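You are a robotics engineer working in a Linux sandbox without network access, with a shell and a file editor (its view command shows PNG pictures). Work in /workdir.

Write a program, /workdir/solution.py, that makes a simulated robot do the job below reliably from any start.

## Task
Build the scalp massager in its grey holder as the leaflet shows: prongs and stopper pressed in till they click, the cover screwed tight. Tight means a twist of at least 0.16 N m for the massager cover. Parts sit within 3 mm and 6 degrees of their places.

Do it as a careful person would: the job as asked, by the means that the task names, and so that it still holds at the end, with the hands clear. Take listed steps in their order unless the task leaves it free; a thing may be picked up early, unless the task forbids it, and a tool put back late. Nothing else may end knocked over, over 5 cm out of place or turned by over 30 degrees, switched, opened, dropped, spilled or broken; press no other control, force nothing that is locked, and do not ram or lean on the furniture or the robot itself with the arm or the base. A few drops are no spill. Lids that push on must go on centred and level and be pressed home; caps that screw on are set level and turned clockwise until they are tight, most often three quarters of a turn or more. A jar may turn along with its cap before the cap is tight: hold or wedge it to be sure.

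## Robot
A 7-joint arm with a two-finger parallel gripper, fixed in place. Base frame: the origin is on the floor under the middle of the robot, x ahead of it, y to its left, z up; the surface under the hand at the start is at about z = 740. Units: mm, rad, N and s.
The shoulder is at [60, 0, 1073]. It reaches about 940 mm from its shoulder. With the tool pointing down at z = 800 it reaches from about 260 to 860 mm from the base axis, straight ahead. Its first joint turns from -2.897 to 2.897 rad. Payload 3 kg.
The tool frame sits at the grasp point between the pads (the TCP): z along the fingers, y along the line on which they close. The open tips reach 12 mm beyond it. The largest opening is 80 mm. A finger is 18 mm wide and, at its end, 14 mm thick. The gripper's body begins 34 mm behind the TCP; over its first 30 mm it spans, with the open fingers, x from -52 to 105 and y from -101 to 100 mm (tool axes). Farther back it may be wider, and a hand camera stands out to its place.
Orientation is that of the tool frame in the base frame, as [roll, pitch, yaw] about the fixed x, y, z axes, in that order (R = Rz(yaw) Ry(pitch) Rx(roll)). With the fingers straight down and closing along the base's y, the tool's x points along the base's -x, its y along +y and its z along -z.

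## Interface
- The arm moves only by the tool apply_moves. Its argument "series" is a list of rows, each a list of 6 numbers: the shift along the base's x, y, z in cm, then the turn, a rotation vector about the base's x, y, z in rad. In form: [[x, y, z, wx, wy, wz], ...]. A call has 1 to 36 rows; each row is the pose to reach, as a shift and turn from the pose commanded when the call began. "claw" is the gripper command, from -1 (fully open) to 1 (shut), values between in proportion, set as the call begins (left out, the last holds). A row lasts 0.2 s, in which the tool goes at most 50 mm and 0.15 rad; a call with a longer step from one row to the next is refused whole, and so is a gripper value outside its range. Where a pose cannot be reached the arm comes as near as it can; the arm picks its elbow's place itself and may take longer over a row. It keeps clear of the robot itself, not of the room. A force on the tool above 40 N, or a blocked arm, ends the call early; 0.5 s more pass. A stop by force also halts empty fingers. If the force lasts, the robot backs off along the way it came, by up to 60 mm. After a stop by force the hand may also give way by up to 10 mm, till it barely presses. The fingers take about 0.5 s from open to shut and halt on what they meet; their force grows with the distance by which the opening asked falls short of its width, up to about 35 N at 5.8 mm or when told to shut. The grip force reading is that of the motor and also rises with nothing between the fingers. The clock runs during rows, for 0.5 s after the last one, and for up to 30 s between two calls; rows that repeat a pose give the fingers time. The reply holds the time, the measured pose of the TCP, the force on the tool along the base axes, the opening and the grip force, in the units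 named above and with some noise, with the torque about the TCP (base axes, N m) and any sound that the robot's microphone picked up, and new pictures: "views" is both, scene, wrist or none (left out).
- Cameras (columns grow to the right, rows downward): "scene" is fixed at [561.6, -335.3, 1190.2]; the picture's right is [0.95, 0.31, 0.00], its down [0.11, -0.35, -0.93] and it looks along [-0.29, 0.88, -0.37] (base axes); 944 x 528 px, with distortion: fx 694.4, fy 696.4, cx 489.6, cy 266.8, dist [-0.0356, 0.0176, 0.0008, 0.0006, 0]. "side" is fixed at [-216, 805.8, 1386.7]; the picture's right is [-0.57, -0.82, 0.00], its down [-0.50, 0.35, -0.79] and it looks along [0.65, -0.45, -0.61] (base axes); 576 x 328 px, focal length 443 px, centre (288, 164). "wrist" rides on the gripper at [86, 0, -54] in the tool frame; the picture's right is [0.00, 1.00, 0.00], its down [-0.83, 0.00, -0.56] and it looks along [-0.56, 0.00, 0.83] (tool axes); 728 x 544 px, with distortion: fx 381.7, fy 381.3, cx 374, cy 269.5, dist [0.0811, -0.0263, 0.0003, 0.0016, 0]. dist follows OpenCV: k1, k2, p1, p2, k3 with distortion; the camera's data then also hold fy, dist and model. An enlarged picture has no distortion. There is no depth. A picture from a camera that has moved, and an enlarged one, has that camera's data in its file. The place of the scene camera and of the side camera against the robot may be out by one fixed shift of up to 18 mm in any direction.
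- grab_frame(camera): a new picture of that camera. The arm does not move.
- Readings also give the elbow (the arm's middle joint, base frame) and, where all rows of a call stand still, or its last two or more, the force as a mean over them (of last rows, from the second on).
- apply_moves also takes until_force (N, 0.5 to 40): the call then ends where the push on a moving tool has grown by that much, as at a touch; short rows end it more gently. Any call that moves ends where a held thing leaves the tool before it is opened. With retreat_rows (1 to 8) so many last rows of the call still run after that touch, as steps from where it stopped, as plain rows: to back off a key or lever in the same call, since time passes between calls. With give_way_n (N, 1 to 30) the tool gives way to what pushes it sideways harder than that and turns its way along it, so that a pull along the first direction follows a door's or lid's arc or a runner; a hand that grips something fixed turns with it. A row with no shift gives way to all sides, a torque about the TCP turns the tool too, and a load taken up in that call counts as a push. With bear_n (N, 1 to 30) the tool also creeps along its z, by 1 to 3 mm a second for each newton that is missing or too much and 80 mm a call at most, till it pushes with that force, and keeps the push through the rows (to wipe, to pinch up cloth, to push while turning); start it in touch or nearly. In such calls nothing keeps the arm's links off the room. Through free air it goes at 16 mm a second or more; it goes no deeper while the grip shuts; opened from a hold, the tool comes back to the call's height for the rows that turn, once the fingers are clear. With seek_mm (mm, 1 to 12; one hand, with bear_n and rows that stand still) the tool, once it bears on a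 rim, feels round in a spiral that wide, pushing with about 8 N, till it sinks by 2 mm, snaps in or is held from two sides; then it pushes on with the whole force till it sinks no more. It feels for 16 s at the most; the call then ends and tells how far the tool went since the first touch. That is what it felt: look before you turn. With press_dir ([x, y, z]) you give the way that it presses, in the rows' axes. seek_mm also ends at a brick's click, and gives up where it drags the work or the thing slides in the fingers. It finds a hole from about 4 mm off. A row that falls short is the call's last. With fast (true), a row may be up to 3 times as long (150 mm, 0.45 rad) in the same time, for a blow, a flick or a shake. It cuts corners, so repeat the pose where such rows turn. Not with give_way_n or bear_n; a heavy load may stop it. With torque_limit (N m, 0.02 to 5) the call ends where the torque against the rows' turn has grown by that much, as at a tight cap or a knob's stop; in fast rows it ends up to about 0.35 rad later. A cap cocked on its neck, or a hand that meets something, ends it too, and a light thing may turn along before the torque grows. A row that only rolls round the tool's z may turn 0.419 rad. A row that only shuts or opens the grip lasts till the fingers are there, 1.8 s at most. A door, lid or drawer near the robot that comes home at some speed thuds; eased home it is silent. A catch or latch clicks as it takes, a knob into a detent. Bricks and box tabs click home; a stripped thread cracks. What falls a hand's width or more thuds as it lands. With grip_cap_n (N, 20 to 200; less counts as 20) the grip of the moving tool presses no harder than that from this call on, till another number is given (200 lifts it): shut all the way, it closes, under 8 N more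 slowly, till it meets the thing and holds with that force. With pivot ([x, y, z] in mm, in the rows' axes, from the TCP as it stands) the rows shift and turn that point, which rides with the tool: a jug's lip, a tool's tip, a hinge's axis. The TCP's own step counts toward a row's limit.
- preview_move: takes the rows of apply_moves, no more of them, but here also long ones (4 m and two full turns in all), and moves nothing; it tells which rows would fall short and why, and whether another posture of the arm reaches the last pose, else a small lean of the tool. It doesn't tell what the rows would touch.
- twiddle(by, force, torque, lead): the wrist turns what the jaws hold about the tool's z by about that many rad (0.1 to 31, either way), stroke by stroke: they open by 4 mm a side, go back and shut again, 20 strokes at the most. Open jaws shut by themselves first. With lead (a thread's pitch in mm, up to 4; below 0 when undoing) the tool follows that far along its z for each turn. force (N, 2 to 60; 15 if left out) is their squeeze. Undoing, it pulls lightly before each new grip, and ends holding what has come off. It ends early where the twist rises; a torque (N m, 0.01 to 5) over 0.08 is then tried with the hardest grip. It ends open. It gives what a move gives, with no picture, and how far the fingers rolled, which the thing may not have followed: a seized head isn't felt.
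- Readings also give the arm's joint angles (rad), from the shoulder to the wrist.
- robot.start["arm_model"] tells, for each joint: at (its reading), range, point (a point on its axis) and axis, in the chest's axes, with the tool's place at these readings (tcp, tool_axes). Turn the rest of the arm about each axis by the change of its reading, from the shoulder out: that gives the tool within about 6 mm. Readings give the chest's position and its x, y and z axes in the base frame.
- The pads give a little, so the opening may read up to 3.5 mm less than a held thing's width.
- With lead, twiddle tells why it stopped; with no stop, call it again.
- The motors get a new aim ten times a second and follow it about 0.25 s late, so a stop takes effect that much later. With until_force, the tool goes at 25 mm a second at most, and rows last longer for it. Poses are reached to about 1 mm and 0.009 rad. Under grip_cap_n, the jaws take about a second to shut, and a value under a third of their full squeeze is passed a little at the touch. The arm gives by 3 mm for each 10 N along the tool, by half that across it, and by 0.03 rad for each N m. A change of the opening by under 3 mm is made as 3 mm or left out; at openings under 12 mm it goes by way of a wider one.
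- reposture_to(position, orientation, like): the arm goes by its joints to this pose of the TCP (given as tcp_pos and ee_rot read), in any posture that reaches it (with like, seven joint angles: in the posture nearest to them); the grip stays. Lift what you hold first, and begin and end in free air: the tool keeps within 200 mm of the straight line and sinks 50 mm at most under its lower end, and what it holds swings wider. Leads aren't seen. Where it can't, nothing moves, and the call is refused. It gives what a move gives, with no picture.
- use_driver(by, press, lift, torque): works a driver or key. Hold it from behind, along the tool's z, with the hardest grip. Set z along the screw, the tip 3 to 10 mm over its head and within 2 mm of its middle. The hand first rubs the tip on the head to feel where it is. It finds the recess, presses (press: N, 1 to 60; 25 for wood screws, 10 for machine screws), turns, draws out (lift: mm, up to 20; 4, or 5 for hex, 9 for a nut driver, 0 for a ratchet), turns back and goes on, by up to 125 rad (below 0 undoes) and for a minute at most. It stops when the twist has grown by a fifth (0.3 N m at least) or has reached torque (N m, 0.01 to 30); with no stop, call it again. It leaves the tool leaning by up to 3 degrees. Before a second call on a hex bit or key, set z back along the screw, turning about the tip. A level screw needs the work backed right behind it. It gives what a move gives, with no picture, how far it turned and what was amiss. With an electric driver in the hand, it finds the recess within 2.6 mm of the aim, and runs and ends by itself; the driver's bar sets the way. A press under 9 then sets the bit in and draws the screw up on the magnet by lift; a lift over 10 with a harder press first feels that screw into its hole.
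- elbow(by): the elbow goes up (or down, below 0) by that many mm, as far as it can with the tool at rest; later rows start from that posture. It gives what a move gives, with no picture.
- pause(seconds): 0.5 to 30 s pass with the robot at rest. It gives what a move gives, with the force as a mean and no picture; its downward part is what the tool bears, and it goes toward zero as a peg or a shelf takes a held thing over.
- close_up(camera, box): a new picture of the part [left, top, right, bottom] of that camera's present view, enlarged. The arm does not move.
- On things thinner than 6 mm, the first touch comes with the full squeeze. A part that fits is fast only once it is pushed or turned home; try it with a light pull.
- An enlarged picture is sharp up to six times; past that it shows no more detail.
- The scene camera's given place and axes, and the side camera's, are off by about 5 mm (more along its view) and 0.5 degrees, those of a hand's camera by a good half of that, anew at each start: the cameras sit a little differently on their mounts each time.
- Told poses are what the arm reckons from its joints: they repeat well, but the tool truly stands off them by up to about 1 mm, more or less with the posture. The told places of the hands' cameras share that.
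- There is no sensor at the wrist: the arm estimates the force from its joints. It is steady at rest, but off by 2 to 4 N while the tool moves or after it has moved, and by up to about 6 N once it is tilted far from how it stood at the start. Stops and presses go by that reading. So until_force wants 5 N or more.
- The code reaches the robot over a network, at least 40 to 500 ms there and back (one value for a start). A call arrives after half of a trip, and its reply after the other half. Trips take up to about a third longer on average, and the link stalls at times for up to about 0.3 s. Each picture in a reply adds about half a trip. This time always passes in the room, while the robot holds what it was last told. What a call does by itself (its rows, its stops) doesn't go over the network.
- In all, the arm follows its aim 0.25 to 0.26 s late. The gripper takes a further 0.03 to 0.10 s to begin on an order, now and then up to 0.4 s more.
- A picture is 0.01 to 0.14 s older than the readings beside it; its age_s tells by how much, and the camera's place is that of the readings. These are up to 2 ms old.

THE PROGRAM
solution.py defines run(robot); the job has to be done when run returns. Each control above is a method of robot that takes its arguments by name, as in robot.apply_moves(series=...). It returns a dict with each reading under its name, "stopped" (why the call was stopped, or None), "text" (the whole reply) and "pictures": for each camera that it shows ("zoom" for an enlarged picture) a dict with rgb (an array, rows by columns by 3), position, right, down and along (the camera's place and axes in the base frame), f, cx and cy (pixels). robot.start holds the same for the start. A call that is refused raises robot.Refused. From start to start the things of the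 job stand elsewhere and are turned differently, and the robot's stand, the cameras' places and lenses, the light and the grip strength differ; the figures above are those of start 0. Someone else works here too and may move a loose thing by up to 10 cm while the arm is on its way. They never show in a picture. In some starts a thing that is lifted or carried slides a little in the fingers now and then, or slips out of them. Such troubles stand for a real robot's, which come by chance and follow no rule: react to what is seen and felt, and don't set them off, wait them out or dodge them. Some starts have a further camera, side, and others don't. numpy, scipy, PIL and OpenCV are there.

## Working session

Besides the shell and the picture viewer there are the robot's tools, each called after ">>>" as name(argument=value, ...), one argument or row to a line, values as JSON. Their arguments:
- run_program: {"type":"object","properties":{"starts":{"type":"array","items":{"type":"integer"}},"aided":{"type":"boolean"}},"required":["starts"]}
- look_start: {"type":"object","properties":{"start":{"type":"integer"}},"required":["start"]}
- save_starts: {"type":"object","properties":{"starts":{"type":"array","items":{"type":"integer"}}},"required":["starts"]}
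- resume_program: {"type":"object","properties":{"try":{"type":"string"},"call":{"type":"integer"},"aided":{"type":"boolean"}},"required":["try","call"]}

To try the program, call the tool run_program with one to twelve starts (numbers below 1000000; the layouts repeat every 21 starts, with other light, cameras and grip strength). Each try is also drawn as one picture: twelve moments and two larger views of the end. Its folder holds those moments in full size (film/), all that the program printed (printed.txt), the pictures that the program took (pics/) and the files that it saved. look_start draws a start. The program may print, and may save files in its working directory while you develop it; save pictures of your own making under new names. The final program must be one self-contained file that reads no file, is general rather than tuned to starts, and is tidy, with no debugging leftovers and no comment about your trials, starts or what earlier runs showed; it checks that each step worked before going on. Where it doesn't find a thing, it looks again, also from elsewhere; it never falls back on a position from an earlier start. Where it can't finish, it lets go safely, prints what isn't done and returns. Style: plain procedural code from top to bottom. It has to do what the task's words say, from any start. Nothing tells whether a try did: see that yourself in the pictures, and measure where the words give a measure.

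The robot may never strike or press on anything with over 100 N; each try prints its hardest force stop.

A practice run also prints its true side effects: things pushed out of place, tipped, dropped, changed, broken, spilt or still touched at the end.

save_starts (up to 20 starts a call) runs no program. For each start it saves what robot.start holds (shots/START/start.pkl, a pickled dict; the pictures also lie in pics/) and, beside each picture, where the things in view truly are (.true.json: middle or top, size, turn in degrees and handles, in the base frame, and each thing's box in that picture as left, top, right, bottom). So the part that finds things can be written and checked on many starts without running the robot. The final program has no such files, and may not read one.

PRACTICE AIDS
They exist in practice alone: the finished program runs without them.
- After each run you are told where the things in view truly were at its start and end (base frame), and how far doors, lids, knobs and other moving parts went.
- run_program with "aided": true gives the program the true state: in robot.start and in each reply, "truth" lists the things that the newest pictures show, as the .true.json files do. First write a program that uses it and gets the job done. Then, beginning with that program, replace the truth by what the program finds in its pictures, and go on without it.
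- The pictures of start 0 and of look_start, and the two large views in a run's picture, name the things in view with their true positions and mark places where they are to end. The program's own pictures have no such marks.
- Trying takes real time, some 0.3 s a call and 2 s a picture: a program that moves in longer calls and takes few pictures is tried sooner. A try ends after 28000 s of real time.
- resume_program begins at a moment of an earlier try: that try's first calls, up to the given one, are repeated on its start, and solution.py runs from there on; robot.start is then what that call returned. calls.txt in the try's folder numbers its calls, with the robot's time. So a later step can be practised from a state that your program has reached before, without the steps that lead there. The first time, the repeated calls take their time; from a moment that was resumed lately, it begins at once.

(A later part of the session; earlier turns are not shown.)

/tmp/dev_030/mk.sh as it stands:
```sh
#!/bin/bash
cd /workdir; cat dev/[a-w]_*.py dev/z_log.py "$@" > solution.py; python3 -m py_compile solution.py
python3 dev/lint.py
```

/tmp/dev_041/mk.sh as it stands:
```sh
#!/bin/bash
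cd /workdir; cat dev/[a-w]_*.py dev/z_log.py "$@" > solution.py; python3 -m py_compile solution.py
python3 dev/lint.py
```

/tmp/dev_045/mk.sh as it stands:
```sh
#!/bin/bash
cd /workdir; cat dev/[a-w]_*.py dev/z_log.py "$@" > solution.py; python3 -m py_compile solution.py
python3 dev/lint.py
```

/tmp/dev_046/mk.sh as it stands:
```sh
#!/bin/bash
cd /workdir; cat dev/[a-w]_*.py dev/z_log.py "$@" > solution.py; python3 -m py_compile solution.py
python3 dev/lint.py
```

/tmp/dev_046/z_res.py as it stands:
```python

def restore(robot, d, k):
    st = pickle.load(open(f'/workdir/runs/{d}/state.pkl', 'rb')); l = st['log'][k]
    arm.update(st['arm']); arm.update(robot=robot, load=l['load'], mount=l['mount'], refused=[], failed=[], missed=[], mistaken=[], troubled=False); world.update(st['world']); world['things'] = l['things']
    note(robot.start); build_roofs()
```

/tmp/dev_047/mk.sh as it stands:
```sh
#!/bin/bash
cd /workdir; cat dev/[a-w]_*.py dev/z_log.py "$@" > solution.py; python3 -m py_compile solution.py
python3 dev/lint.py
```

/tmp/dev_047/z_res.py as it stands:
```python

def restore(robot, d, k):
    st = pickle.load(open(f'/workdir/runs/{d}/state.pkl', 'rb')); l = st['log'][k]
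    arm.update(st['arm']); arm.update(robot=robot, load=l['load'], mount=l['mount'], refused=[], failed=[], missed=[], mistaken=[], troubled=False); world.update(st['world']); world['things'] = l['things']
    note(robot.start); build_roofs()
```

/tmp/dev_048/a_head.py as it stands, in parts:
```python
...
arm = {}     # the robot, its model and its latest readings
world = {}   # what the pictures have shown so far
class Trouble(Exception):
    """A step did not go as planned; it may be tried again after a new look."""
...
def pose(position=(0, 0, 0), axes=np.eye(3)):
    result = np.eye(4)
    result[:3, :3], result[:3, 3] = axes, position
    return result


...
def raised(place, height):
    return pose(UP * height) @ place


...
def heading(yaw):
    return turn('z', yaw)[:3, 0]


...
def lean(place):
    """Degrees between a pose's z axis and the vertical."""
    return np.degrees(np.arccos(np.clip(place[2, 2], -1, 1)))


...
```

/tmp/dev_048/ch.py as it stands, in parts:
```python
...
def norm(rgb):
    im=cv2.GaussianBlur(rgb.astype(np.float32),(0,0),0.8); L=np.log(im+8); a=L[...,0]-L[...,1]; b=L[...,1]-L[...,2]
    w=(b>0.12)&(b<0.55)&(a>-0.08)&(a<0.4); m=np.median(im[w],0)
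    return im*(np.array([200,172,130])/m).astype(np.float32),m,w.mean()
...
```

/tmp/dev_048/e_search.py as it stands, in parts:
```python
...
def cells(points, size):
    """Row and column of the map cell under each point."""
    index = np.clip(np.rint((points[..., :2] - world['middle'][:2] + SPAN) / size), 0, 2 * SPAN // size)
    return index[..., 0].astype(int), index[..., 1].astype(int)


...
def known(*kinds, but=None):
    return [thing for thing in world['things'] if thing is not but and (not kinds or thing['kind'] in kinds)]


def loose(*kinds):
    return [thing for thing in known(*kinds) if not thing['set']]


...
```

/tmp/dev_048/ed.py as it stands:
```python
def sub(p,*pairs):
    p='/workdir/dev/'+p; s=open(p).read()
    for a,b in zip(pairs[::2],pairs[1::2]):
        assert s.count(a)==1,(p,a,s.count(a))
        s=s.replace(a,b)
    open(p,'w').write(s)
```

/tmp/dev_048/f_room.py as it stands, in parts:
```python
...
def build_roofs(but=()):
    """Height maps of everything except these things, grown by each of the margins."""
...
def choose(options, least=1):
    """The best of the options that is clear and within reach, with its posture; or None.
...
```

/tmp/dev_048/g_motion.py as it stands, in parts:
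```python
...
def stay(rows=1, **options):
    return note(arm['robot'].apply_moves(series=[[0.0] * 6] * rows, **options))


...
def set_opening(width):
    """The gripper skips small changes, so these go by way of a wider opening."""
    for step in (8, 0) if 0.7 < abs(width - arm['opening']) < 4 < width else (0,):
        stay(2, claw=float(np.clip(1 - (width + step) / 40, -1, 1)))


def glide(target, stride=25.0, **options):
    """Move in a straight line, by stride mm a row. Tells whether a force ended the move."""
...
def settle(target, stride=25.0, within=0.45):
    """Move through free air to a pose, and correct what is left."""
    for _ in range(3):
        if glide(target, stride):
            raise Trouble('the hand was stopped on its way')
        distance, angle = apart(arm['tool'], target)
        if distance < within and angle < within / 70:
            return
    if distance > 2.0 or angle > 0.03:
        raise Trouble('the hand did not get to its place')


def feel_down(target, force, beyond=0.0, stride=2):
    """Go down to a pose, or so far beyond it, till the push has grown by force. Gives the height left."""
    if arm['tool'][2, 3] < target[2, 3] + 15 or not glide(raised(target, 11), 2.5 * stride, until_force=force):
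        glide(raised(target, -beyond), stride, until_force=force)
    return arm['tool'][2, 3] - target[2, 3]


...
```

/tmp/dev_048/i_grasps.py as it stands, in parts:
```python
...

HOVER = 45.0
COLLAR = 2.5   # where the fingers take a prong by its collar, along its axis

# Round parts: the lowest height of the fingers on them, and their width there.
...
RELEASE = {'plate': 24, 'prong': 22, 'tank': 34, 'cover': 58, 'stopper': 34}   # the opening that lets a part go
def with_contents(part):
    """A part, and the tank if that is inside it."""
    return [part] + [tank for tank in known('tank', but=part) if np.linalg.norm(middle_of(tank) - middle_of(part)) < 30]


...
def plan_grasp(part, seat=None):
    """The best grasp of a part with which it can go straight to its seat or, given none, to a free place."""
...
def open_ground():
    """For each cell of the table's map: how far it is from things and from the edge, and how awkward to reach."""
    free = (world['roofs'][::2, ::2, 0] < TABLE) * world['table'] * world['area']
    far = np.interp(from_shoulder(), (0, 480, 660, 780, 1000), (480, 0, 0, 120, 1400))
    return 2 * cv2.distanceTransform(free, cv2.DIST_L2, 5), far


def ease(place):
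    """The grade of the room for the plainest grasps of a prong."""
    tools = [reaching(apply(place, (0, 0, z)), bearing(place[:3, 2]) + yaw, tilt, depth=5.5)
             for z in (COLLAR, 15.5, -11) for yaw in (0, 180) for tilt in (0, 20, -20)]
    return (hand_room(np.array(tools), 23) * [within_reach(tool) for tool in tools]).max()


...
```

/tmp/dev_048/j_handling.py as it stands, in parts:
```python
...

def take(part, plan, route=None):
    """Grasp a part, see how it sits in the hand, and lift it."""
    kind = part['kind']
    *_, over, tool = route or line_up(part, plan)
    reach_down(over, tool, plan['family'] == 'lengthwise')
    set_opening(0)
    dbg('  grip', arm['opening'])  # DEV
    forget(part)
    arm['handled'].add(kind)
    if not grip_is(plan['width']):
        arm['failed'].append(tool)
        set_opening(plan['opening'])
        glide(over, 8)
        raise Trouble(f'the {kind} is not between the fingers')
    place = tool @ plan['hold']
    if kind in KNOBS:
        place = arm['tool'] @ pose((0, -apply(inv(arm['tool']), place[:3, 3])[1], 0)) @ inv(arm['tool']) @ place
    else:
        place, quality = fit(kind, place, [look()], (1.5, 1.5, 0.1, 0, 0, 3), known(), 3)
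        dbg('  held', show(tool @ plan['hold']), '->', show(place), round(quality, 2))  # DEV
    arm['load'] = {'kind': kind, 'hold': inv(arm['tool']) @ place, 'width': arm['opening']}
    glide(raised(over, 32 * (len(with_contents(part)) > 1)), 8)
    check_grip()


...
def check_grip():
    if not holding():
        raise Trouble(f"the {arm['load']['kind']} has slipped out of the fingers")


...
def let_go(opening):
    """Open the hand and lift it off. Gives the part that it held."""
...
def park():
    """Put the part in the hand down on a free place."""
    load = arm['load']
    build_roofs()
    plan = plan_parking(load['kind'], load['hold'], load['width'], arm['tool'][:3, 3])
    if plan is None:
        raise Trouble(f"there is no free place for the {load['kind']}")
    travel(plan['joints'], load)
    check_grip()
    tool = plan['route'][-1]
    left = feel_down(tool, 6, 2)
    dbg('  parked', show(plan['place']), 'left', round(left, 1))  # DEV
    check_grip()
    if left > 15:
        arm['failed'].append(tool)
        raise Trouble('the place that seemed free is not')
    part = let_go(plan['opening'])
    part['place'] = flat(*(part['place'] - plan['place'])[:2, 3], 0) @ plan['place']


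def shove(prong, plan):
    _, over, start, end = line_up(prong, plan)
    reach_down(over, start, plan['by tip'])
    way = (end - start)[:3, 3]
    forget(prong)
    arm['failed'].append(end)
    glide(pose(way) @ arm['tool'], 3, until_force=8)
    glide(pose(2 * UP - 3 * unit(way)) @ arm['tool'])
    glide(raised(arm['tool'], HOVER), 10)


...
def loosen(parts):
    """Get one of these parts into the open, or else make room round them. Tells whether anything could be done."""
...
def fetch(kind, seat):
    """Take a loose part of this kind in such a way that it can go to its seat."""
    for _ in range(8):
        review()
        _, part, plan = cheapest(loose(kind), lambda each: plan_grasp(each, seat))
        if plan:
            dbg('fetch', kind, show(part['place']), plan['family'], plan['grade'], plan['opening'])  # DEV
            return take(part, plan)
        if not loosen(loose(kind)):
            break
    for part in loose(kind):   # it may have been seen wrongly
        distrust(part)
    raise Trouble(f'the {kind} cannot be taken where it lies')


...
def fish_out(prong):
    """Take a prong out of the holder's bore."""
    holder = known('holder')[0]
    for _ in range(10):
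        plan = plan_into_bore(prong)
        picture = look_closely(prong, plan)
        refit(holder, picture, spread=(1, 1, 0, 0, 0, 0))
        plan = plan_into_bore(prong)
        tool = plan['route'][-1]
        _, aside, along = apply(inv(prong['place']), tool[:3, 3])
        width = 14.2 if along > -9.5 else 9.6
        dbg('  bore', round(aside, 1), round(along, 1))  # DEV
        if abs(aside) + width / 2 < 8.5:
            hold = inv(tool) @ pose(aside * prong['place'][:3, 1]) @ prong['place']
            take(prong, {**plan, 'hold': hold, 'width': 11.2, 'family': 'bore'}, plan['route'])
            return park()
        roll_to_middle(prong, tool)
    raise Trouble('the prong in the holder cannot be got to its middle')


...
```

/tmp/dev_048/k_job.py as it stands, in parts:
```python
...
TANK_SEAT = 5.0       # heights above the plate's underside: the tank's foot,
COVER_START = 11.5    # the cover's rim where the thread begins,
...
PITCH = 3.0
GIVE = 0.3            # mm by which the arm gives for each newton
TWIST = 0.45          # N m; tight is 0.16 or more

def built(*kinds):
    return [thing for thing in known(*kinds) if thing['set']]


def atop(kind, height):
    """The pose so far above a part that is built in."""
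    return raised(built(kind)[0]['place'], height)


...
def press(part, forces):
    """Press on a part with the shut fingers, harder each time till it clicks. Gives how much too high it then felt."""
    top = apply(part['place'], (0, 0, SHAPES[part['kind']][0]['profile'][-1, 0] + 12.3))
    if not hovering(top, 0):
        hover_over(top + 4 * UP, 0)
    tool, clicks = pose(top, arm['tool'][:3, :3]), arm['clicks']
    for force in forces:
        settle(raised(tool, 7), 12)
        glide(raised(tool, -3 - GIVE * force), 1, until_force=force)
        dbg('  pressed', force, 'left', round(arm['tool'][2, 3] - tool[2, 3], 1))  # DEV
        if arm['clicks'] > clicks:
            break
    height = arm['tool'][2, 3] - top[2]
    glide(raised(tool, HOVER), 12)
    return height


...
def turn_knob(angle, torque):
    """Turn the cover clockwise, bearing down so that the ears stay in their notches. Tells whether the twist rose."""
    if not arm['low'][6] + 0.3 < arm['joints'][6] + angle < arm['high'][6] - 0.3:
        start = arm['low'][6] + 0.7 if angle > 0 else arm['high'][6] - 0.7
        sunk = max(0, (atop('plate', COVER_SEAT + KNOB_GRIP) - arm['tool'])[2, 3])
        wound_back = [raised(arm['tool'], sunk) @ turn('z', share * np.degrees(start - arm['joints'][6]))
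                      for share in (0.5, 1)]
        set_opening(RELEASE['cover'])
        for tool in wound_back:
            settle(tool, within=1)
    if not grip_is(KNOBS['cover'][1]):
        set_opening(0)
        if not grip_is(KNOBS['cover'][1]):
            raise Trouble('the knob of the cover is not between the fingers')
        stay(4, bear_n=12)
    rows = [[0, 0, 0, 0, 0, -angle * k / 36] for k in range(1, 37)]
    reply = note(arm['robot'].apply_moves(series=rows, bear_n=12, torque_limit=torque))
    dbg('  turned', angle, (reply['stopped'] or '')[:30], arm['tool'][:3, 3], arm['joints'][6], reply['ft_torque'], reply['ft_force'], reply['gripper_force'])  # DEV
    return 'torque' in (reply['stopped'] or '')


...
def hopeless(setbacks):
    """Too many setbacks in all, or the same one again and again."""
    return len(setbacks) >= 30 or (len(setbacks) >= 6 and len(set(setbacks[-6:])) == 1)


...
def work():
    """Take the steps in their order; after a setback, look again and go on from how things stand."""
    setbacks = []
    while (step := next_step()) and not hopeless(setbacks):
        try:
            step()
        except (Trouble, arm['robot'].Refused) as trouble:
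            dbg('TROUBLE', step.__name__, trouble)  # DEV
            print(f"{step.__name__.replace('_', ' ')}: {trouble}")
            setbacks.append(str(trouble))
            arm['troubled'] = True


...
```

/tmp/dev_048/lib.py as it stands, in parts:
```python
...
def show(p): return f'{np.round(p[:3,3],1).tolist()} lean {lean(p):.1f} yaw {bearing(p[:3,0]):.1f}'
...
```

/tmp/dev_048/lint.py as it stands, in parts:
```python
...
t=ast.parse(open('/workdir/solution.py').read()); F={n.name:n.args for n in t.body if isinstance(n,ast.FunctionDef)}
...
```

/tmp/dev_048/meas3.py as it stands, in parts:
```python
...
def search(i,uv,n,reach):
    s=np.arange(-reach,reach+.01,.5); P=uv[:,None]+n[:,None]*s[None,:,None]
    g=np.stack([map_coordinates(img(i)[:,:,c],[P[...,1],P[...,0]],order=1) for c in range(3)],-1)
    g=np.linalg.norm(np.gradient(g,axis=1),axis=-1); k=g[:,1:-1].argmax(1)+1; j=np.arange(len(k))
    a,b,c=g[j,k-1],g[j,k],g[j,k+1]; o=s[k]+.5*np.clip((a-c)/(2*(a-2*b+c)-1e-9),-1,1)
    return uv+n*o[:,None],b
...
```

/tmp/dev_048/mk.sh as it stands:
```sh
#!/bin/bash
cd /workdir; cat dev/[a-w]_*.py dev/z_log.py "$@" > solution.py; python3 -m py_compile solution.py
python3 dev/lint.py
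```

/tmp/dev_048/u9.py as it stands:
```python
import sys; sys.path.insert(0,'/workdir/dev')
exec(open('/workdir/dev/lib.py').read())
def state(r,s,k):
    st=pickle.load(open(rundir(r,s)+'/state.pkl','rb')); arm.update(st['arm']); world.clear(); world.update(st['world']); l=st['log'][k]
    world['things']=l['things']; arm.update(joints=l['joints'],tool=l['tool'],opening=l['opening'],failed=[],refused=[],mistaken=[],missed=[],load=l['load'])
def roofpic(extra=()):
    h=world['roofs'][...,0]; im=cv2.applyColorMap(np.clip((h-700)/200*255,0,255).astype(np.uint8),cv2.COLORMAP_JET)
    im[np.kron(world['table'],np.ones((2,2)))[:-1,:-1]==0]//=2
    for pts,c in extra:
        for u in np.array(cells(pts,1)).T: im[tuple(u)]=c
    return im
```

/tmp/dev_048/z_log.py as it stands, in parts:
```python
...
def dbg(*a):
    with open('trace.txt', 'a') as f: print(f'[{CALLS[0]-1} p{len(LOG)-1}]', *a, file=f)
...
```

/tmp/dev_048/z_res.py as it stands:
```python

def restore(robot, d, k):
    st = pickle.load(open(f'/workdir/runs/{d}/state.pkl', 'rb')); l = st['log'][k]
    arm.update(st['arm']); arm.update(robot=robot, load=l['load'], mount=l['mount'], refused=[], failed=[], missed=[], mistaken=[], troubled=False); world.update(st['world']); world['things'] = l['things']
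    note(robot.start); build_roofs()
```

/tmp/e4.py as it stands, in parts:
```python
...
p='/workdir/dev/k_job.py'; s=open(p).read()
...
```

>>> resume_program(
  try="048_start75",
  call=182,
)

```text
start 75: the program ran to its end; ended at 441 s after 16 calls; force stops 0; side effects: ap prong is still touched; picture: runs/049_start75/film.png
truly, at the start (base frame, mm): prong plate middle [361.0, 376.0, 747.0], turned 106.0 degrees; oil tank middle [373.0, 511.0, 776.0], turned -87.0 degrees; roller prong middle [463.0, 610.0, 746.0], turned 47.0 degrees; roller prong middle [563.0, 635.0, 746.0], turned 32.0 degrees; roller prong middle [316.0, 630.0, 746.0], turned 103.0 degrees; roller prong middle [785.0, 435.0, 746.0], turned -9.0 degrees; roller prong middle [624.0, 582.0, 746.0], turned 84.0 degrees; massager cover middle [739.0, 529.0, 774.0], turned -147.0 degrees; filler stopper middle [700.0, 393.0, 783.0], turned -165.0 degrees
truly, at the end (base frame, mm): prong plate middle [581.0, 511.0, 791.0], turned 180.0 degrees; oil tank middle [373.0, 511.0, 776.0], turned -87.0 degrees; roller prong middle [463.0, 610.0, 746.0], turned 47.0 degrees; roller prong middle [563.0, 635.0, 746.0], turned 32.0 degrees; roller prong middle [316.0, 630.0, 746.0], turned 103.0 degrees; roller prong middle [785.0, 435.0, 746.0], turned -9.0 degrees; roller prong middle [581.0, 511.0, 781.0], turned -102.0 degrees; massager cover middle [739.0, 529.0, 774.0], turned -147.0 degrees; filler stopper middle [700.0, 393.0, 783.0], turned -165.0 degrees; prong block middle [618.0, 371.0, 760.0], turned 15.0 degrees; massager leaflet middle [469.0, 781.0, 873.0], turned -3.0 degrees; label feeder middle [175.0, 506.0, 777.0], turned 0.0 degrees;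 address label middle [175.0, 463.0, 815.0], turned 0.0 degrees
truly, parts that move: pink mailer right inner wall turns from 90 (shut) to 0 (open) degrees: 0 at the start, 0 to 0 on the way, 0 at the end; pink mailer right wall top turns from 90 (shut) to 0 (open) degrees: 0 at the start, 0 to 0 on the way, 0 at the end; pink mailer right outer wall turns from 90 (shut) to 0 (open) degrees: -0 at the start, -0 to -0 on the way, -0 at the end
[580.2 510.3 824. ] [ 0.82  0.86 -0.05  1.41  0.06  0.87 -1.87] 0.0
press [ 0.3  0.2 -5.6] [-5.6 -5.  18. ]  ['heard: snap']
stay [ 0.3  0.2 -5.7] [-5.6 -4.9 17.9]  []
up3 [ 0.3  0.2 -5.6] [-3.1 -2.5 13. ]  []
up3 [ 0.3  0.2 -5.6] [-1.2 -0.6  7.7]  []
up3 [ 0.3  0.2 -5.6] [1.  1.4 2.4]  []
up3 [-0.2 -0.8 -5.4] [ 0.8  0.9 -1.6]  []
up3 [-0.4 -0.6 -2.2] [ 0.7 -2.2 -0.3]  []
up3 [-0.3 -0.8  0.7] [ 1.  -0.6 -1.6]  []
down2.5 [-0.4 -0.7 -1.4] [-0.3 -0.3 -0.1]  []
down2.5 [ 0.  -0.6 -3.6] [-0.1 -0.1 -0.5]  []
down2.5 [-0.2 -0.4 -5.5] [ 1.  -0.8  2.5]  []
down2.5 [ 0.1 -0.1 -5.5] [-1.5 -2.4  7.4]  []
down2.5 [ 0.1 -0.1 -5.5] [-3.3 -4.2 11.1]  []
down2.5 [ 0.1  0.  -5.5] [-3.5 -6.3 16. ]  []
down2.5 [ 0.2  0.  -5.5] [-6.4 -7.2 19.8]  []
down2.5 [ 0.2  0.  -5.6] [-6.9 -9.6 25. ]  []
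```

```bash
cd /workdir && cat > /tmp/x1.py <<'E'

_note2 = note
def note(r):
    _note2(r); print(np.round(arm['tool'][:3,3],1), 'q7', round(arm['joints'][6],2), 'lean', round(180-lean(arm['tool']),2), np.round(r['ft_force'],1), 'op', r['opening'], (r['stopped'] or '')[:100]); return r
def run(robot):
    restore(robot, '048_start85', 76)
    print(arm['joints'].round(2))
    world['things'] = [t for t in known() if t['kind'] != 'stopper']
    for k in range(3):
        try: turn_knob(2, TWIST)
        except Trouble as e: print(e); break
E
dev/mk.sh dev/z_res.py /tmp/x1.py
```

```text
(no output)
```

>>> resume_program(
  try="048_start85",
  call=494,
)

```text
start 85: the program ran to its end; ended at 958 s after 4 calls; force stops 0; side effects: ap cover is still touched; picture: runs/050_start85/film.png
truly, at the start (base frame, mm): prong plate middle [786.0, 187.0, 747.0], turned 93.0 degrees; oil tank middle [918.0, 177.0, 776.0], turned 79.0 degrees; roller prong middle [803.0, -24.0, 752.0], turned 9.0 degrees; roller prong middle [849.0, 47.0, 747.0], turned 151.0 degrees; roller prong middle [620.0, -98.0, 746.0], turned -34.0 degrees; roller prong middle [882.0, -126.0, 746.0], turned 167.0 degrees; roller prong middle [724.0, 7.0, 746.0], turned 155.0 degrees; massager cover middle [757.0, -164.0, 774.0], turned -168.0 degrees; filler stopper middle [665.0, -175.0, 783.0], turned 90.0 degrees; prong block middle [665.0, -90.0, 760.0], turned -90.0 degrees
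truly, at the end (base frame, mm): prong plate middle [810.0, -31.0, 791.0], turned 91.0 degrees; oil tank middle [810.0, -31.0, 825.0], turned 61.0 degrees; roller prong middle [810.0, -31.0, 781.0], turned 135.0 degrees; roller prong middle [793.0, -15.0, 781.0], turned 100.0 degrees; roller prong middle [826.0, -47.0, 781.0], turned 178.0 degrees; roller prong middle [826.0, -14.0, 781.0], turned -153.0 degrees; roller prong middle [794.0, -48.0, 781.0], turned 76.0 degrees; massager cover middle [810.0, -31.0, 827.0], turned 68.0 degrees; filler stopper middle [665.0, -175.0, 783.0], turned 90.0 degrees; prong block middle [665.0, -90.0, 760.0], turned -90.0 degrees; massager leaflet middle [1092.0, 54.0, 873.0], turned -94.0 degrees; address label middle [763.0, 375.0, 815.0], turned -90.0 degrees; label feeder middle [806.0, 375.0, 777.0], turned -90.0 degrees
truly, parts that move: pink mailer right inner wall turns from 90 (shut) to 0 (open) degrees: 0 at the start, 0 to 0 on the way, 0 at the end; pink mailer right wall top turns from 90 (shut) to 0 (open) degrees: 0 at the start, 0 to 0 on the way, 0 at the end; pink mailer right outer wall turns from 90 (shut) to 0 (open) degrees: -0 at the start, -0 to -0 on the way, -0 at the end; pink mailer right back ear turns from 90 (shut) to 0 (open) degrees: 0 at the start, 0 to 0 on the way, 0 at the end
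[811.5 -28.6 854.6] q7 1.09 lean 0.35 [-4.6  1.  12.7] op 43.9 
[ 0.28  0.97 -0.47  1.24  0.44  1.04  1.09]
[811.4 -28.5 854.6] q7 1.09 lean 0.35 [-0.1  0.1 -0.1] op 57.8 
[811.8 -27.3 852.1] q7 -0.77 lean 0.51 [-1.1  2.4  9.7] op 58.1 
[811.3 -28.8 852.5] q7 -0.77 lean 0.61 [0.4 2.5 4.8] op 57.8 
[810.8 -28.9 852.5] q7 -0.77 lean 0.61 [1.8 1.5 3.4] op 57.8 
the hand did not get to its place
```

```bash
cd /workdir && python3 - <<'E'
exec(open('/workdir/dev/ed.py').read())
sub('k_job.py', "GIVE = 0.3            # mm by which the arm gives for each newton\n",
 "GIVE = 0.6            # mm by which the arm may give for each newton that it presses with\n",
"""        settle(raised(tool, 7), 12)
        glide(raised(tool, -3 - GIVE * force), 1, until_force=force)
        dbg('  pressed', force, 'left', round(arm['tool'][2, 3] - tool[2, 3], 1))  # DEV
        if arm['clicks'] > clicks:
            break
    height = arm['tool'][2, 3] - top[2]
    glide(raised(tool, HOVER), 12)
""","""        settle(raised(tool, 7), 12)
        stopped = glide(raised(tool, -4 - GIVE * force), 1, until_force=force)
        height = arm['tool'][2, 3] - top[2]
        dbg('  pressed', force, 'left', round(height, 1), stopped)  # DEV
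        glide(raised(arm['tool'], HOVER), 12)
        if arm['clicks'] > clicks:
            break
""",
"""        set_opening(RELEASE['cover'])
        for tool in wound_back:
""","""        set_opening(RELEASE['cover'])
        glide(raised(arm['tool'], GIVE * BEARING))
        for tool in wound_back:
""",
"stay(4, bear_n=12)","stay(4, bear_n=BEARING)","series=rows, bear_n=12,","series=rows, bear_n=BEARING,",
"TWIST = 0.45 ","BEARING = 12          # N on the cover while it is turned\nTWIST = 0.45 ",
"setbacks.append(str(trouble))","setbacks.append((str(trouble), len(built()), arm['clicks']))",
'"""Too many setbacks in all, or the same one again and again."""','"""Too many setbacks in all, or the same one again and again with no headway."""')
s=open('dev/k_job.py').read().replace("        stopped = glide(raised(tool, -4 - GIVE * force), 1, until_force=force)\n","        stopped = \\\n".replace("stopped = \\\n","")+"glide(raised(tool, -4 - GIVE * force), 1, until_force=force)\n").replace("round(height, 1), stopped)","round(height, 1))")
open('dev/k_job.py','w').write(s)
sub('g_motion.py',"    for _ in range(3):\n        if glide(target, stride):","    for attempt in range(6):\n        if glide(target, stride):",
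"""        if distance < within and angle < within / 70:
            return
    if distance > 2.0 or angle > 0.03:
        raise Trouble('the hand did not get to its place')
""","""        if max(distance, 70 * angle) < (within if attempt < 2 else 2.0):
            return
    raise Trouble('the hand did not get to its place')
""")
sub('i_grasps.py',"HOVER = 45.0\n","HOVER = 45.0\nSKIM = 4.0     # a lift that just clears the table\n",
"def ease(place):",'''def plan_nearing(part, plan):
    """A tall part that stands so far out that it is held aslant would be flung if it slipped.

    Gives the way along which it can first be skimmed nearer over free ground, or None.
    """
    if part['kind'] not in ('tank', 'cover') or plan['family'] == 0 or lean(part['place']) > 10:
        return None
    build_roofs(but=[part])
    (room, far), foot, tool = open_ground(), part['place'][:3, 3], raised(plan['route'][-1], SKIM)
    options = []
    for yaw in range(0, 360, 15):
        for shift in np.arange(10, 200, 10)[:, None] * heading(yaw):
            cell, end = cells(foot + shift, 2), pose(shift) @ tool
            if room[cell] < 48:
                break
            if far[cell] < far[cells(foot, 2)] - 130:
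                options.append({'route': [tool, end, raised(end, HOVER)], 'opening': plan['opening'],
                                'cost': far[cell] / 25 + max(0, 70 - room[cell]) / 5})
    best = choose(options, least=2)
    return best and (best['route'][1] - tool)[:3, 3]


def ease(place):''')
sub('j_handling.py',"def take(part, plan, route=None):","def take(part, plan, route=None, lift=HOVER):",
"    glide(raised(over, 32 * (len(with_contents(part)) > 1)), 8)\n","    glide(raised(tool, lift + 32 * (len(with_contents(part)) > 1)), 8)\n",
"'family': 'bore'}, plan['route'])","'family': 'bore'}, plan['route'], 75)",
"def shove(prong, plan):",'''def bring_nearer(part, plan, way):
    take(part, plan, lift=SKIM)
    glide(pose(way) @ arm['tool'], 5, until_force=8)
    check_grip()
    feel_down(raised(arm['tool'], -SKIM), 6, 1)
    let_go(plan['opening'])


def shove(prong, plan):''',
"""        if plan:
            dbg('fetch', kind, show(part['place']), plan['family'], plan['grade'], plan['opening'])  # DEV
            return take(part, plan)
        if not loosen(loose(kind)):
            break
""","""        if plan is None:
            if not loosen(loose(kind)):
                break
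        elif (way := plan_nearing(part, plan)) is not None:
            dbg('nearer', kind, show(part['place']), plan['family'], way.round())  # DEV
            bring_nearer(part, plan, way)
        else:
            dbg('fetch', kind, show(part['place']), plan['family'], plan['grade'], plan['opening'])  # DEV
            return take(part, plan)
""")
E
grep -n -A14 "^def press(" dev/k_job.py
cat > /tmp/a8.py <<'E'
exec(open('/workdir/dev/u9.py').read())
import re
for f in sorted(glob.glob('/workdir/runs/04[5-8]*/trace.txt')):
    r,s=map(int,re.search(r'(\d+)_start(\d+)',f).groups())
    for l in open(f):
        m=re.search(r'p(\d+)\] fetch (tank|cover) .* (-?\d+) \d \d+$',l)
        if m and m.group(3)!='0':
            kind=m.group(2); state(r,s,int(m.group(1)))
            if not loose(kind): continue
            part=loose(kind)[0]; seat=atop('plate',TANK_SEAT if kind=='tank' else COVER_START); out=[]
            for k in range(3):
                plan=plan_grasp(part,seat); out.append(f"r{np.linalg.norm(part['place'][:2,3]-(60,0)):.0f} t{plan and plan['family']}")
                way=plan and plan_nearing(part,plan)
                if way is None: break
                out.append(str(way[:2].round())); part['place']=pose(way)@part['place']
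            print(r,s,s%21,kind,*out,flush=True)
E
python3 /tmp/a8.py
```

```text
145:def press(part, forces):
146-    """Press on a part with the shut fingers, harder each time till it clicks. Gives how much too high it then felt."""
147-    top = apply(part['place'], (0, 0, SHAPES[part['kind']][0]['profile'][-1, 0] + 12.3))
148-    if not hovering(top, 0):
149-        hover_over(top + 4 * UP, 0)
150-    tool, clicks = pose(top, arm['tool'][:3, :3]), arm['clicks']
151-    for force in forces:
152-        settle(raised(tool, 7), 12)
153-        glide(raised(tool, -4 - GIVE * force), 1, until_force=force)
154-        height = arm['tool'][2, 3] - top[2]
155-        dbg('  pressed', force, 'left', round(height, 1))  # DEV
156-        glide(raised(arm['tool'], HOVER), 12)
157-        if arm['clicks'] > clicks:
158-            break
159-    return height
45 27 6 tank r828 t15 [ -90. -156.] r658 t0
45 43 1 tank r876 t-30 [-184.   49.] r711 t0
45 44 2 tank r805 t15 [ 42. -42.] r781 t0
45 61 19 tank r826 t15 [-165.  -95.] r679 t0
46 25 4 cover r869 t30 [   0. -120.] r774 t0
46 30 9 tank r809 t-15 [-120. -120.] r656 t0
46 31 10 tank r835 t15 [ -90. -156.] r658 t0
46 34 13 cover r879 t30 [-92.  92.] r754 t0
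46 35 14 tank r845 t15 [-184.  -49.] r709 t0
47 33 12 cover r861 t30 [-42. -42.] r801 t0
47 64 1 tank r876 t-30 [-184.   49.] r712 t0
47 82 19 tank r825 t15 [-165.  -95.] r678 t0
48 117 12 cover r861 t30 [-49. -49.] r792 t0
48 54 12 cover r880 t30 [   0. -100.] r816 t15 [-21. -21.] r787 t0
48 75 12 cover r861 t30 [-49. -49.] r792 t0
48 85 1 tank r877 t-30 [-184.   49.] r712 t0
48 96 12 cover r861 t30 [-42. -42.] r801 t0
```

```bash
cd /workdir && dev/mk.sh && rm -rf /tmp/dev_051 && cp -r dev /tmp/dev_051
```

```text
(no output)
```

>>> run_program(
  starts=[75,96,85,67,76,77,69,72],
)

```text
start 75: the program ran to its end; ended at 1389 s after 627 calls; force stops 0; side effects: none; picture: runs/051_start75/film.png
truly, at the start (base frame, mm): prong plate middle [361.0, 376.0, 747.0], turned 106.0 degrees; oil tank middle [373.0, 511.0, 776.0], turned -87.0 degrees; roller prong middle [463.0, 610.0, 746.0], turned 47.0 degrees; roller prong middle [563.0, 635.0, 746.0], turned 32.0 degrees; roller prong middle [316.0, 630.0, 746.0], turned 103.0 degrees; roller prong middle [785.0, 435.0, 746.0], turned -9.0 degrees; roller prong middle [624.0, 582.0, 746.0], turned 84.0 degrees; massager cover middle [739.0, 529.0, 774.0], turned -147.0 degrees; filler stopper middle [700.0, 393.0, 783.0], turned -165.0 degrees
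truly, at the end (base frame, mm): prong plate middle [581.0, 510.0, 791.0], turned 178.0 degrees; oil tank middle [581.0, 510.0, 825.0], turned -59.0 degrees; roller prong middle [597.0, 493.0, 781.0], turned 120.0 degrees; roller prong middle [565.0, 527.0, 781.0], turned -32.0 degrees; roller prong middle [598.0, 526.0, 781.0], turned -135.0 degrees; roller prong middle [564.0, 494.0, 781.0], turned -92.0 degrees; roller prong middle [581.0, 510.0, 781.0], turned -150.0 degrees; massager cover middle [581.0, 510.0, 823.0], turned 93.0 degrees; filler stopper middle [581.0, 510.0, 864.0], turned -147.0 degrees; prong block middle [618.0, 371.0, 760.0], turned 15.0 degrees; massager leaflet middle [469.0, 781.0, 873.0], turned -3.0 degrees; address label middle [175.0, 463.0, 815.0], turned 0.0 degrees
truly, parts that move: pink mailer right inner wall turns from 90 (shut) to 0 (open) degrees: 0 at the start, 0 to 0 on the way, 0 at the end; pink mailer right wall top turns from 90 (shut) to 0 (open) degrees: 0 at the start, 0 to 0 on the way, 0 at the end; pink mailer right outer wall turns from 90 (shut) to 0 (open) degrees: -0 at the start, -0 to -0 on the way, -0 at the end; pink mailer right back ear turns from 90 (shut) to 0 (open) degrees: 0 at the start, 0 to 0 on the way, 0 at the end
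clear holder: the way to the prong is not as planned
clear holder: the way to the prong is not as planned
The massager is built.
cpu 720 92 pics 628 calls 6 clicks

start 96: the program ran to its end; ended at 1043 s after 563 calls; force stops 0; side effects: none; picture: runs/051_start96/film.png
truly, at the start (base frame, mm): prong plate middle [361.0, 376.0, 747.0], turned 106.0 degrees; oil tank middle [373.0, 511.0, 776.0], turned -87.0 degrees; roller prong middle [463.0, 610.0, 746.0], turned 47.0 degrees; roller prong middle [563.0, 635.0, 746.0], turned 32.0 degrees; roller prong middle [316.0, 630.0, 746.0], turned 103.0 degrees; roller prong middle [785.0, 435.0, 746.0], turned -9.0 degrees; roller prong middle [624.0, 582.0, 746.0], turned 84.0 degrees; massager cover middle [739.0, 529.0, 774.0], turned -147.0 degrees; filler stopper middle [700.0, 393.0, 783.0], turned -165.0 degrees; address label middle [175.0, 463.0, 815.0], turned 0.0 degrees; balm tin middle [155.0, 355.0, 750.0], turned 0.0 degrees; prong block middle [618.0, 371.0, 760.0], turned 15.0 degrees; label feeder middle [175.0, 506.0, 777.0], turned 0.0 degrees; pink mailer right inner wall middle [63.0, 439.0, 741.0], turned to 0.0 degrees (shut 90.0, open 0.0)
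truly, at the end (base frame, mm): prong plate middle [581.0, 510.0, 791.0], turned 178.0 degrees; oil tank middle [581.0, 510.0, 825.0], turned -61.0 degrees; roller prong middle [564.0, 494.0, 781.0], turned -135.0 degrees; roller prong middle [565.0, 527.0, 781.0], turned -28.0 degrees; roller prong middle [597.0, 493.0, 781.0], turned -91.0 degrees; roller prong middle [581.0, 510.0, 781.0], turned -78.0 degrees; roller prong middle [598.0, 526.0, 781.0], turned -85.0 degrees; massager cover middle [581.0, 510.0, 823.0], turned 60.0 degrees; filler stopper middle [581.0, 510.0, 864.0], turned 164.0 degrees; prong block middle [618.0, 371.0, 760.0], turned 15.0 degrees; massager leaflet middle [469.0, 781.0, 873.0], turned -3.0 degrees; address label middle [175.0, 463.0, 815.0], turned 0.0 degrees
truly, parts that move: pink mailer right inner wall turns from 90 (shut) to 0 (open) degrees: 0 at the start, 0 to 0 on the way, 0 at the end; pink mailer right wall top turns from 90 (shut) to 0 (open) degrees: 0 at the start, 0 to 0 on the way, 0 at the end; pink mailer right outer wall turns from 90 (shut) to 0 (open) degrees: -0 at the start, -0 to -0 on the way, -0 at the end; pink mailer right lid wing turns from 90 (shut) to 0 (open) degrees: 0 at the start, 0 to 0 on the way, 0 at the end; pink mailer right back ear turns from 90 (shut) to 0 (open) degrees: 0 at the start, 0 to 0 on the way, 0 at the end; pink mailer right front ear turns from 90 (shut) to 0 (open) degrees: -0 at the start, -0 to -0 on the way, -0 at the end
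place plate: the plate has slipped out of the fingers
place prong: the arm was stopped on its way: the held thing left the tool
place prong: the prong is no longer where it was
place prong: the way to the prong is not as planned
The massager is built.
cpu 161 88 pics 564 calls 6 clicks

start 85: the program ran to its end; ended at 3082 s after 724 calls; force stops 1, the hardest at 54 N; side effects: none; picture: runs/051_start85/film.png
truly, at the start (base frame, mm): prong plate middle [786.0, 187.0, 747.0], turned 93.0 degrees; oil tank middle [918.0, 177.0, 776.0], turned 79.0 degrees; roller prong middle [803.0, -24.0, 752.0], turned 9.0 degrees; roller prong middle [849.0, 47.0, 747.0], turned 151.0 degrees; roller prong middle [620.0, -98.0, 746.0], turned -34.0 degrees; roller prong middle [882.0, -126.0, 746.0], turned 167.0 degrees; roller prong middle [724.0, 7.0, 746.0], turned 155.0 degrees; massager cover middle [757.0, -164.0, 774.0], turned -168.0 degrees; filler stopper middle [665.0, -175.0, 783.0], turned 90.0 degrees; prong block middle [665.0, -90.0, 760.0], turned -90.0 degrees
truly, at the end (base frame, mm): prong plate middle [811.0, -30.0, 791.0], turned -90.0 degrees; oil tank middle [918.0, 177.0, 776.0], turned 79.0 degrees; roller prong middle [811.0, -30.0, 781.0], turned -144.0 degrees; roller prong middle [827.0, -47.0, 781.0], turned 135.0 degrees; roller prong middle [171.0, -25.0, 54.0], turned 66.0 degrees; roller prong middle [795.0, -14.0, 781.0], turned 80.0 degrees; roller prong middle [827.0, -14.0, 781.0], turned -123.0 degrees; massager cover middle [653.0, 311.0, 774.0], turned -107.0 degrees; filler stopper middle [665.0, -175.0, 783.0], turned 90.0 degrees; massager leaflet middle [1092.0, 54.0, 873.0], turned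 -94.0 degrees; prong block middle [665.0, -90.0, 760.0], turned -90.0 degrees; address label middle [763.0, 375.0, 815.0], turned -90.0 degrees; label feeder middle [806.0, 375.0, 777.0], turned -90.0 degrees
truly, parts that move: pink mailer right inner wall turns from 90 (shut) to 0 (open) degrees: 0 at the start, 0 to 0 on the way, 0 at the end; pink mailer right wall top turns from 90 (shut) to 0 (open) degrees: 0 at the start, 0 to 0 on the way, 0 at the end; pink mailer right front ear turns from 90 (shut) to 0 (open) degrees: -0 at the start, -0 to -0 on the way, -0 at the end; pink mailer right outer wall turns from 90 (shut) to 0 (open) degrees: -0 at the start, -0 to -0 on the way, -0 at the end; pink mailer right back ear turns from 90 (shut) to 0 (open) degrees: 0 at the start, 0 to 0 on the way, 0 at the end
place plate: the hand was stopped on its way
recover: the place that seemed free is not
recover: the place that seemed free is not
recover: the place that seemed free is not
recover: the place that seemed free is not
place prong: the arm was stopped on its way: the held thing left the tool
place prong: not to be seen: prong
place prong: not to be seen: prong
place prong: not to be seen: prong
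place prong: not to be seen: prong
place prong: not to be seen: prong
place prong: not to be seen: prong
Not done: not all prongs are in; the tank is not on; the cover is not screwed tight; the stopper is not in; 4 of the 6 clicks were heard.
cpu 2156 194 pics 725 calls 4 clicks

start 67: the program ran to its end; ended at 871 s after 467 calls; force stops 0; side effects: none; picture: runs/051_start67/film.png
truly, at the start (base frame, mm): prong plate middle [302.0, 546.0, 747.0], turned -156.0 degrees; oil tank middle [144.0, 701.0, 776.0], turned -91.0 degrees; roller prong middle [445.0, 451.0, 746.0], turned -74.0 degrees; roller prong middle [538.0, 535.0, 746.0], turned 133.0 degrees; roller prong middle [297.0, 670.0, 746.0], turned 138.0 degrees; roller prong middle [219.0, 652.0, 746.0], turned -47.0 degrees; roller prong middle [337.0, 735.0, 746.0], turned -115.0 degrees; massager cover middle [562.0, 708.0, 774.0], turned 92.0 degrees; filler stopper middle [591.0, 478.0, 783.0], turned 173.0 degrees; balm tin middle [5.0, 505.0, 750.0], turned 0.0 degrees; address label middle [25.0, 613.0, 815.0], turned 0.0 degrees; label feeder middle [25.0, 656.0, 777.0], turned 0.0 degrees; pink mailer right inner wall middle [-87.0, 589.0, 741.0], turned to 0.0 degrees (shut 90.0, open 0.0); pink mailer right front ear middle [-159.0, 501.0, 741.0], turned to -0.0 degrees (shut 90.0, open 0.0); pink mailer right wall top middle [-119.0, 589.0, 741.0], turned to 0.0 degrees (shut 90.0, open 0.0); pink mailer right outer wall middle [-152.0, 589.0, 741.0], turned to -0.0 degrees (shut 90.0, open 0.0)
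truly, at the end (base frame, mm): prong plate middle [431.0, 660.0, 791.0], turned 179.0 degrees; oil tank middle [431.0, 661.0, 825.0], turned -91.0 degrees; roller prong middle [447.0, 644.0, 781.0], turned 151.0 degrees; roller prong middle [415.0, 677.0, 781.0], turned -23.0 degrees; roller prong middle [431.0, 660.0, 781.0], turned -44.0 degrees; roller prong middle [414.0, 644.0, 781.0], turned -87.0 degrees; roller prong middle [448.0, 676.0, 781.0], turned -155.0 degrees; massager cover middle [431.0, 660.0, 823.0], turned 92.0 degrees; filler stopper middle [431.0, 661.0, 864.0], turned -146.0 degrees; prong block middle [506.0, 488.0, 760.0], turned -7.0 degrees; massager leaflet middle [353.0, 915.0, 873.0], turned 9.0 degrees; address label middle [25.0, 613.0, 815.0], turned 0.0 degrees
truly, parts that move: pink mailer right inner wall turns from 90 (shut) to 0 (open) degrees: 0 at the start, 0 to 0 on the way, 0 at the end; pink mailer right front ear turns from 90 (shut) to 0 (open) degrees: -0 at the start, -0 to -0 on the way, -0 at the end; pink mailer right wall top turns from 90 (shut) to 0 (open) degrees: 0 at the start, 0 to 0 on the way, 0 at the end; pink mailer right outer wall turns from 90 (shut) to 0 (open) degrees: -0 at the start, -0 to -0 on the way, -0 at the end; pink mailer right back ear turns from 90 (shut) to 0 (open) degrees: 0 at the start, 0 to 0 on the way, 0 at the end
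The massager is built.
cpu 83 71 pics 468 calls 6 clicks

start 76: the program ran to its end; ended at 973 s after 515 calls; force stops 0; side effects: none; picture: runs/051_start76/film.png
truly, at the start (base frame, mm): prong plate middle [567.0, -394.0, 747.0], turned -123.0 degrees; oil tank middle [665.0, -497.0, 776.0], turned -101.0 degrees; roller prong middle [484.0, -627.0, 746.0], turned -96.0 degrees; roller prong middle [423.0, -656.0, 746.0], turned 153.0 degrees; roller prong middle [537.0, -499.0, 746.0], turned 146.0 degrees; roller prong middle [353.0, -513.0, 746.0], turned 22.0 degrees; roller prong middle [515.0, -495.0, 746.0], turned -76.0 degrees; massager cover middle [511.0, -755.0, 774.0], turned 115.0 degrees; filler stopper middle [346.0, -594.0, 783.0], turned 45.0 degrees; prong block middle [407.0, -534.0, 760.0], turned -135.0 degrees; balm tin middle [742.0, -184.0, 750.0], turned -135.0 degrees; address label middle [805.0, -274.0, 815.0], turned -135.0 degrees
truly, at the end (base frame, mm): prong plate middle [552.0, -594.0, 791.0], turned -136.0 degrees; oil tank middle [553.0, -594.0, 825.0], turned -148.0 degrees; roller prong middle [553.0, -571.0, 781.0], turned 84.0 degrees; roller prong middle [529.0, -594.0, 781.0], turned 169.0 degrees; roller prong middle [552.0, -617.0, 781.0], turned -101.0 degrees; roller prong middle [552.0, -594.0, 781.0], turned -169.0 degrees; roller prong middle [575.0, -595.0, 781.0], turned 6.0 degrees; massager cover middle [552.0, -594.0, 823.0], turned 131.0 degrees; filler stopper middle [553.0, -594.0, 864.0], turned 97.0 degrees; prong block middle [407.0, -534.0, 760.0], turned -135.0 degrees; massager leaflet middle [787.0, -752.0, 873.0], turned -141.0 degrees; address label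 middle [805.0, -274.0, 815.0], turned -135.0 degrees
truly, parts that move: pink mailer right inner wall turns from 90 (shut) to 0 (open) degrees: 0 at the start, 0 to 0 on the way, 0 at the end; pink mailer right wall top turns from 90 (shut) to 0 (open) degrees: 0 at the start, 0 to 0 on the way, 0 at the end; pink mailer right front ear turns from 90 (shut) to 0 (open) degrees: -0 at the start, -0 to -0 on the way, -0 at the end; pink mailer right outer wall turns from 90 (shut) to 0 (open) degrees: -0 at the start, -0 to -0 on the way, -0 at the end
place prong: the prong has slipped out of the fingers
place cover: the cover is no longer where it was
The massager is built.
cpu 102 78 pics 516 calls 6 clicks

start 77: the program ran to its end; ended at 924 s after 457 calls; force stops 0; side effects: none; picture: runs/051_start77/film.png
truly, at the start (base frame, mm): prong plate middle [269.0, 626.0, 747.0], turned 157.0 degrees; oil tank middle [549.0, 690.0, 776.0], turned -134.0 degrees; roller prong middle [608.0, 411.0, 746.0], turned -142.0 degrees; roller prong middle [508.0, 286.0, 746.0], turned -110.0 degrees; roller prong middle [423.0, 604.0, 746.0], turned -126.0 degrees; roller prong middle [613.0, 611.0, 746.0], turned 134.0 degrees; roller prong middle [349.0, 526.0, 746.0], turned -44.0 degrees; massager cover middle [688.0, 442.0, 774.0], turned -41.0 degrees; filler stopper middle [539.0, 346.0, 783.0], turned 133.0 degrees; prong block middle [481.0, 407.0, 760.0], turned -47.0 degrees
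truly, at the end (base frame, mm): prong plate middle [524.0, 552.0, 791.0], turned 134.0 degrees; oil tank middle [524.0, 552.0, 825.0], turned -149.0 degrees; roller prong middle [524.0, 529.0, 781.0], turned -46.0 degrees; roller prong middle [547.0, 552.0, 781.0], turned 169.0 degrees; roller prong middle [501.0, 552.0, 781.0], turned -38.0 degrees; roller prong middle [524.0, 575.0, 781.0], turned -114.0 degrees; roller prong middle [524.0, 552.0, 781.0], turned -102.0 degrees; massager cover middle [524.0, 552.0, 823.0], turned -72.0 degrees; filler stopper middle [524.0, 552.0, 864.0], turned -138.0 degrees; prong block middle [481.0, 407.0, 760.0], turned -47.0 degrees; massager leaflet middle [698.0, 767.0, 873.0], turned -48.0 degrees; address label middle [204.0, 805.0, 815.0], turned -45.0 degrees
truly, parts that move: pink mailer right inner wall turns from 90 (shut) to 0 (open) degrees: 0 at the start, 0 to 0 on the way, 0 at the end; pink mailer right wall top turns from 90 (shut) to 0 (open) degrees: 0 at the start, 0 to 0 on the way, 0 at the end; pink mailer right outer wall turns from 90 (shut) to 0 (open) degrees: -0 at the start, -0 to -0 on the way, -0 at the end; pink mailer right front ear turns from 90 (shut) to 0 (open) degrees: -0 at the start, -0 to -0 on the way, -0 at the end
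The massager is built.
cpu 83 69 pics 458 calls 6 clicks

start 69: the program ran to its end; ended at 939 s after 521 calls; force stops 1, the hardest at 40 N; side effects: none; picture: runs/051_start69/film.png
truly, at the start (base frame, mm): prong plate middle [259.0, 632.0, 747.0], turned -62.0 degrees; oil tank middle [248.0, 806.0, 776.0], turned 101.0 degrees; roller prong middle [363.0, 746.0, 746.0], turned -50.0 degrees; roller prong middle [260.0, 444.0, 746.0], turned -137.0 degrees; roller prong middle [382.0, 490.0, 746.0], turned -118.0 degrees; roller prong middle [368.0, 367.0, 746.0], turned 107.0 degrees; roller prong middle [532.0, 640.0, 746.0], turned -20.0 degrees; massager cover middle [493.0, 464.0, 774.0], turned -21.0 degrees; filler stopper middle [417.0, 382.0, 783.0], turned 135.0 degrees; prong block middle [357.0, 442.0, 760.0], turned -45.0 degrees
truly, at the end (base frame, mm): prong plate middle [417.0, 588.0, 791.0], turned -47.0 degrees; oil tank middle [417.0, 588.0, 825.0], turned 85.0 degrees; roller prong middle [394.0, 588.0, 781.0], turned 20.0 degrees; roller prong middle [417.0, 588.0, 781.0], turned -68.0 degrees; roller prong middle [440.0, 587.0, 781.0], turned -59.0 degrees; roller prong middle [417.0, 611.0, 781.0], turned -134.0 degrees; roller prong middle [416.0, 565.0, 781.0], turned -64.0 degrees; massager cover middle [417.0, 588.0, 823.0], turned -6.0 degrees; filler stopper middle [417.0, 588.0, 864.0], turned -180.0 degrees; prong block middle [357.0, 441.0, 760.0], turned -45.0 degrees; massager leaflet middle [611.0, 802.0, 873.0], turned -40.0 degrees; address label middle [98.0, 840.0, 815.0], turned -45.0 degrees
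truly, parts that move: pink mailer right inner wall turns from 90 (shut) to 0 (open) degrees: 0 at the start, 0 to 0 on the way, 0 at the end; pink mailer right wall top turns from 90 (shut) to 0 (open) degrees: 0 at the start, 0 to 0 on the way, 0 at the end; pink mailer right outer wall turns from 90 (shut) to 0 (open) degrees: -0 at the start, -0 to -0 on the way, -0 at the end; pink mailer right back ear turns from 90 (shut) to 0 (open) degrees: 0 at the start, 0 to 0 on the way, 0 at the end; pink mailer right front ear turns from 90 (shut) to 0 (open) degrees: -0 at the start, -0 to -0 on the way, -0 at the end
place prong: the way to the prong is not as planned
The massager is built.
cpu 111 79 pics 522 calls 6 clicks

start 72: the program ran to its end; ended at 873 s after 481 calls; force stops 0; side effects: none; picture: runs/051_start72/film.png
truly, at the start (base frame, mm): prong plate middle [647.0, 215.0, 747.0], turned 145.0 degrees; oil tank middle [782.0, 215.0, 776.0], turned -75.0 degrees; roller prong middle [774.0, -65.0, 746.0], turned -114.0 degrees; roller prong middle [673.0, -49.0, 746.0], turned -129.0 degrees; roller prong middle [721.0, 105.0, 746.0], turned -103.0 degrees; roller prong middle [843.0, 113.0, 746.0], turned -95.0 degrees; roller prong middle [679.0, -143.0, 746.0], turned -81.0 degrees; massager cover middle [816.0, -138.0, 774.0], turned 81.0 degrees; filler stopper middle [588.0, -125.0, 783.0], turned 84.0 degrees; prong block middle [598.0, -41.0, 760.0], turned -96.0 degrees
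truly, at the end (base frame, mm): prong plate middle [760.0, 20.0, 791.0], turned 88.0 degrees; oil tank middle [761.0, 20.0, 825.0], turned -111.0 degrees; roller prong middle [777.0, 36.0, 781.0], turned -138.0 degrees; roller prong middle [776.0, 4.0, 781.0], turned 121.0 degrees; roller prong middle [744.0, 37.0, 781.0], turned 86.0 degrees; roller prong middle [743.0, 5.0, 781.0], turned -106.0 degrees; roller prong middle [760.0, 20.0, 781.0], turned -90.0 degrees; massager cover middle [760.0, 20.0, 823.0], turned 3.0 degrees; filler stopper middle [761.0, 20.0, 864.0], turned 154.0 degrees; prong block middle [598.0, -41.0, 760.0], turned -96.0 degrees; massager leaflet middle [1013.0, 122.0, 873.0], turned -88.0 degrees; address label middle [713.0, 425.0, 815.0], turned -90.0 degrees
truly, parts that move: pink mailer right inner wall turns from 90 (shut) to 0 (open) degrees: 0 at the start, 0 to 0 on the way, 0 at the end; pink mailer right wall top turns from 90 (shut) to 0 (open) degrees: 0 at the start, 0 to 0 on the way, 0 at the end; pink mailer right front ear turns from 90 (shut) to 0 (open) degrees: -0 at the start, -0 to -0 on the way, -0 at the end; pink mailer right outer wall turns from 90 (shut) to 0 (open) degrees: -0 at the start, -0 to -0 on the way, -0 at the end
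place plate: the plate is no longer where it was
The massager is built.
cpu 141 75 pics 482 calls 6 clicks
```

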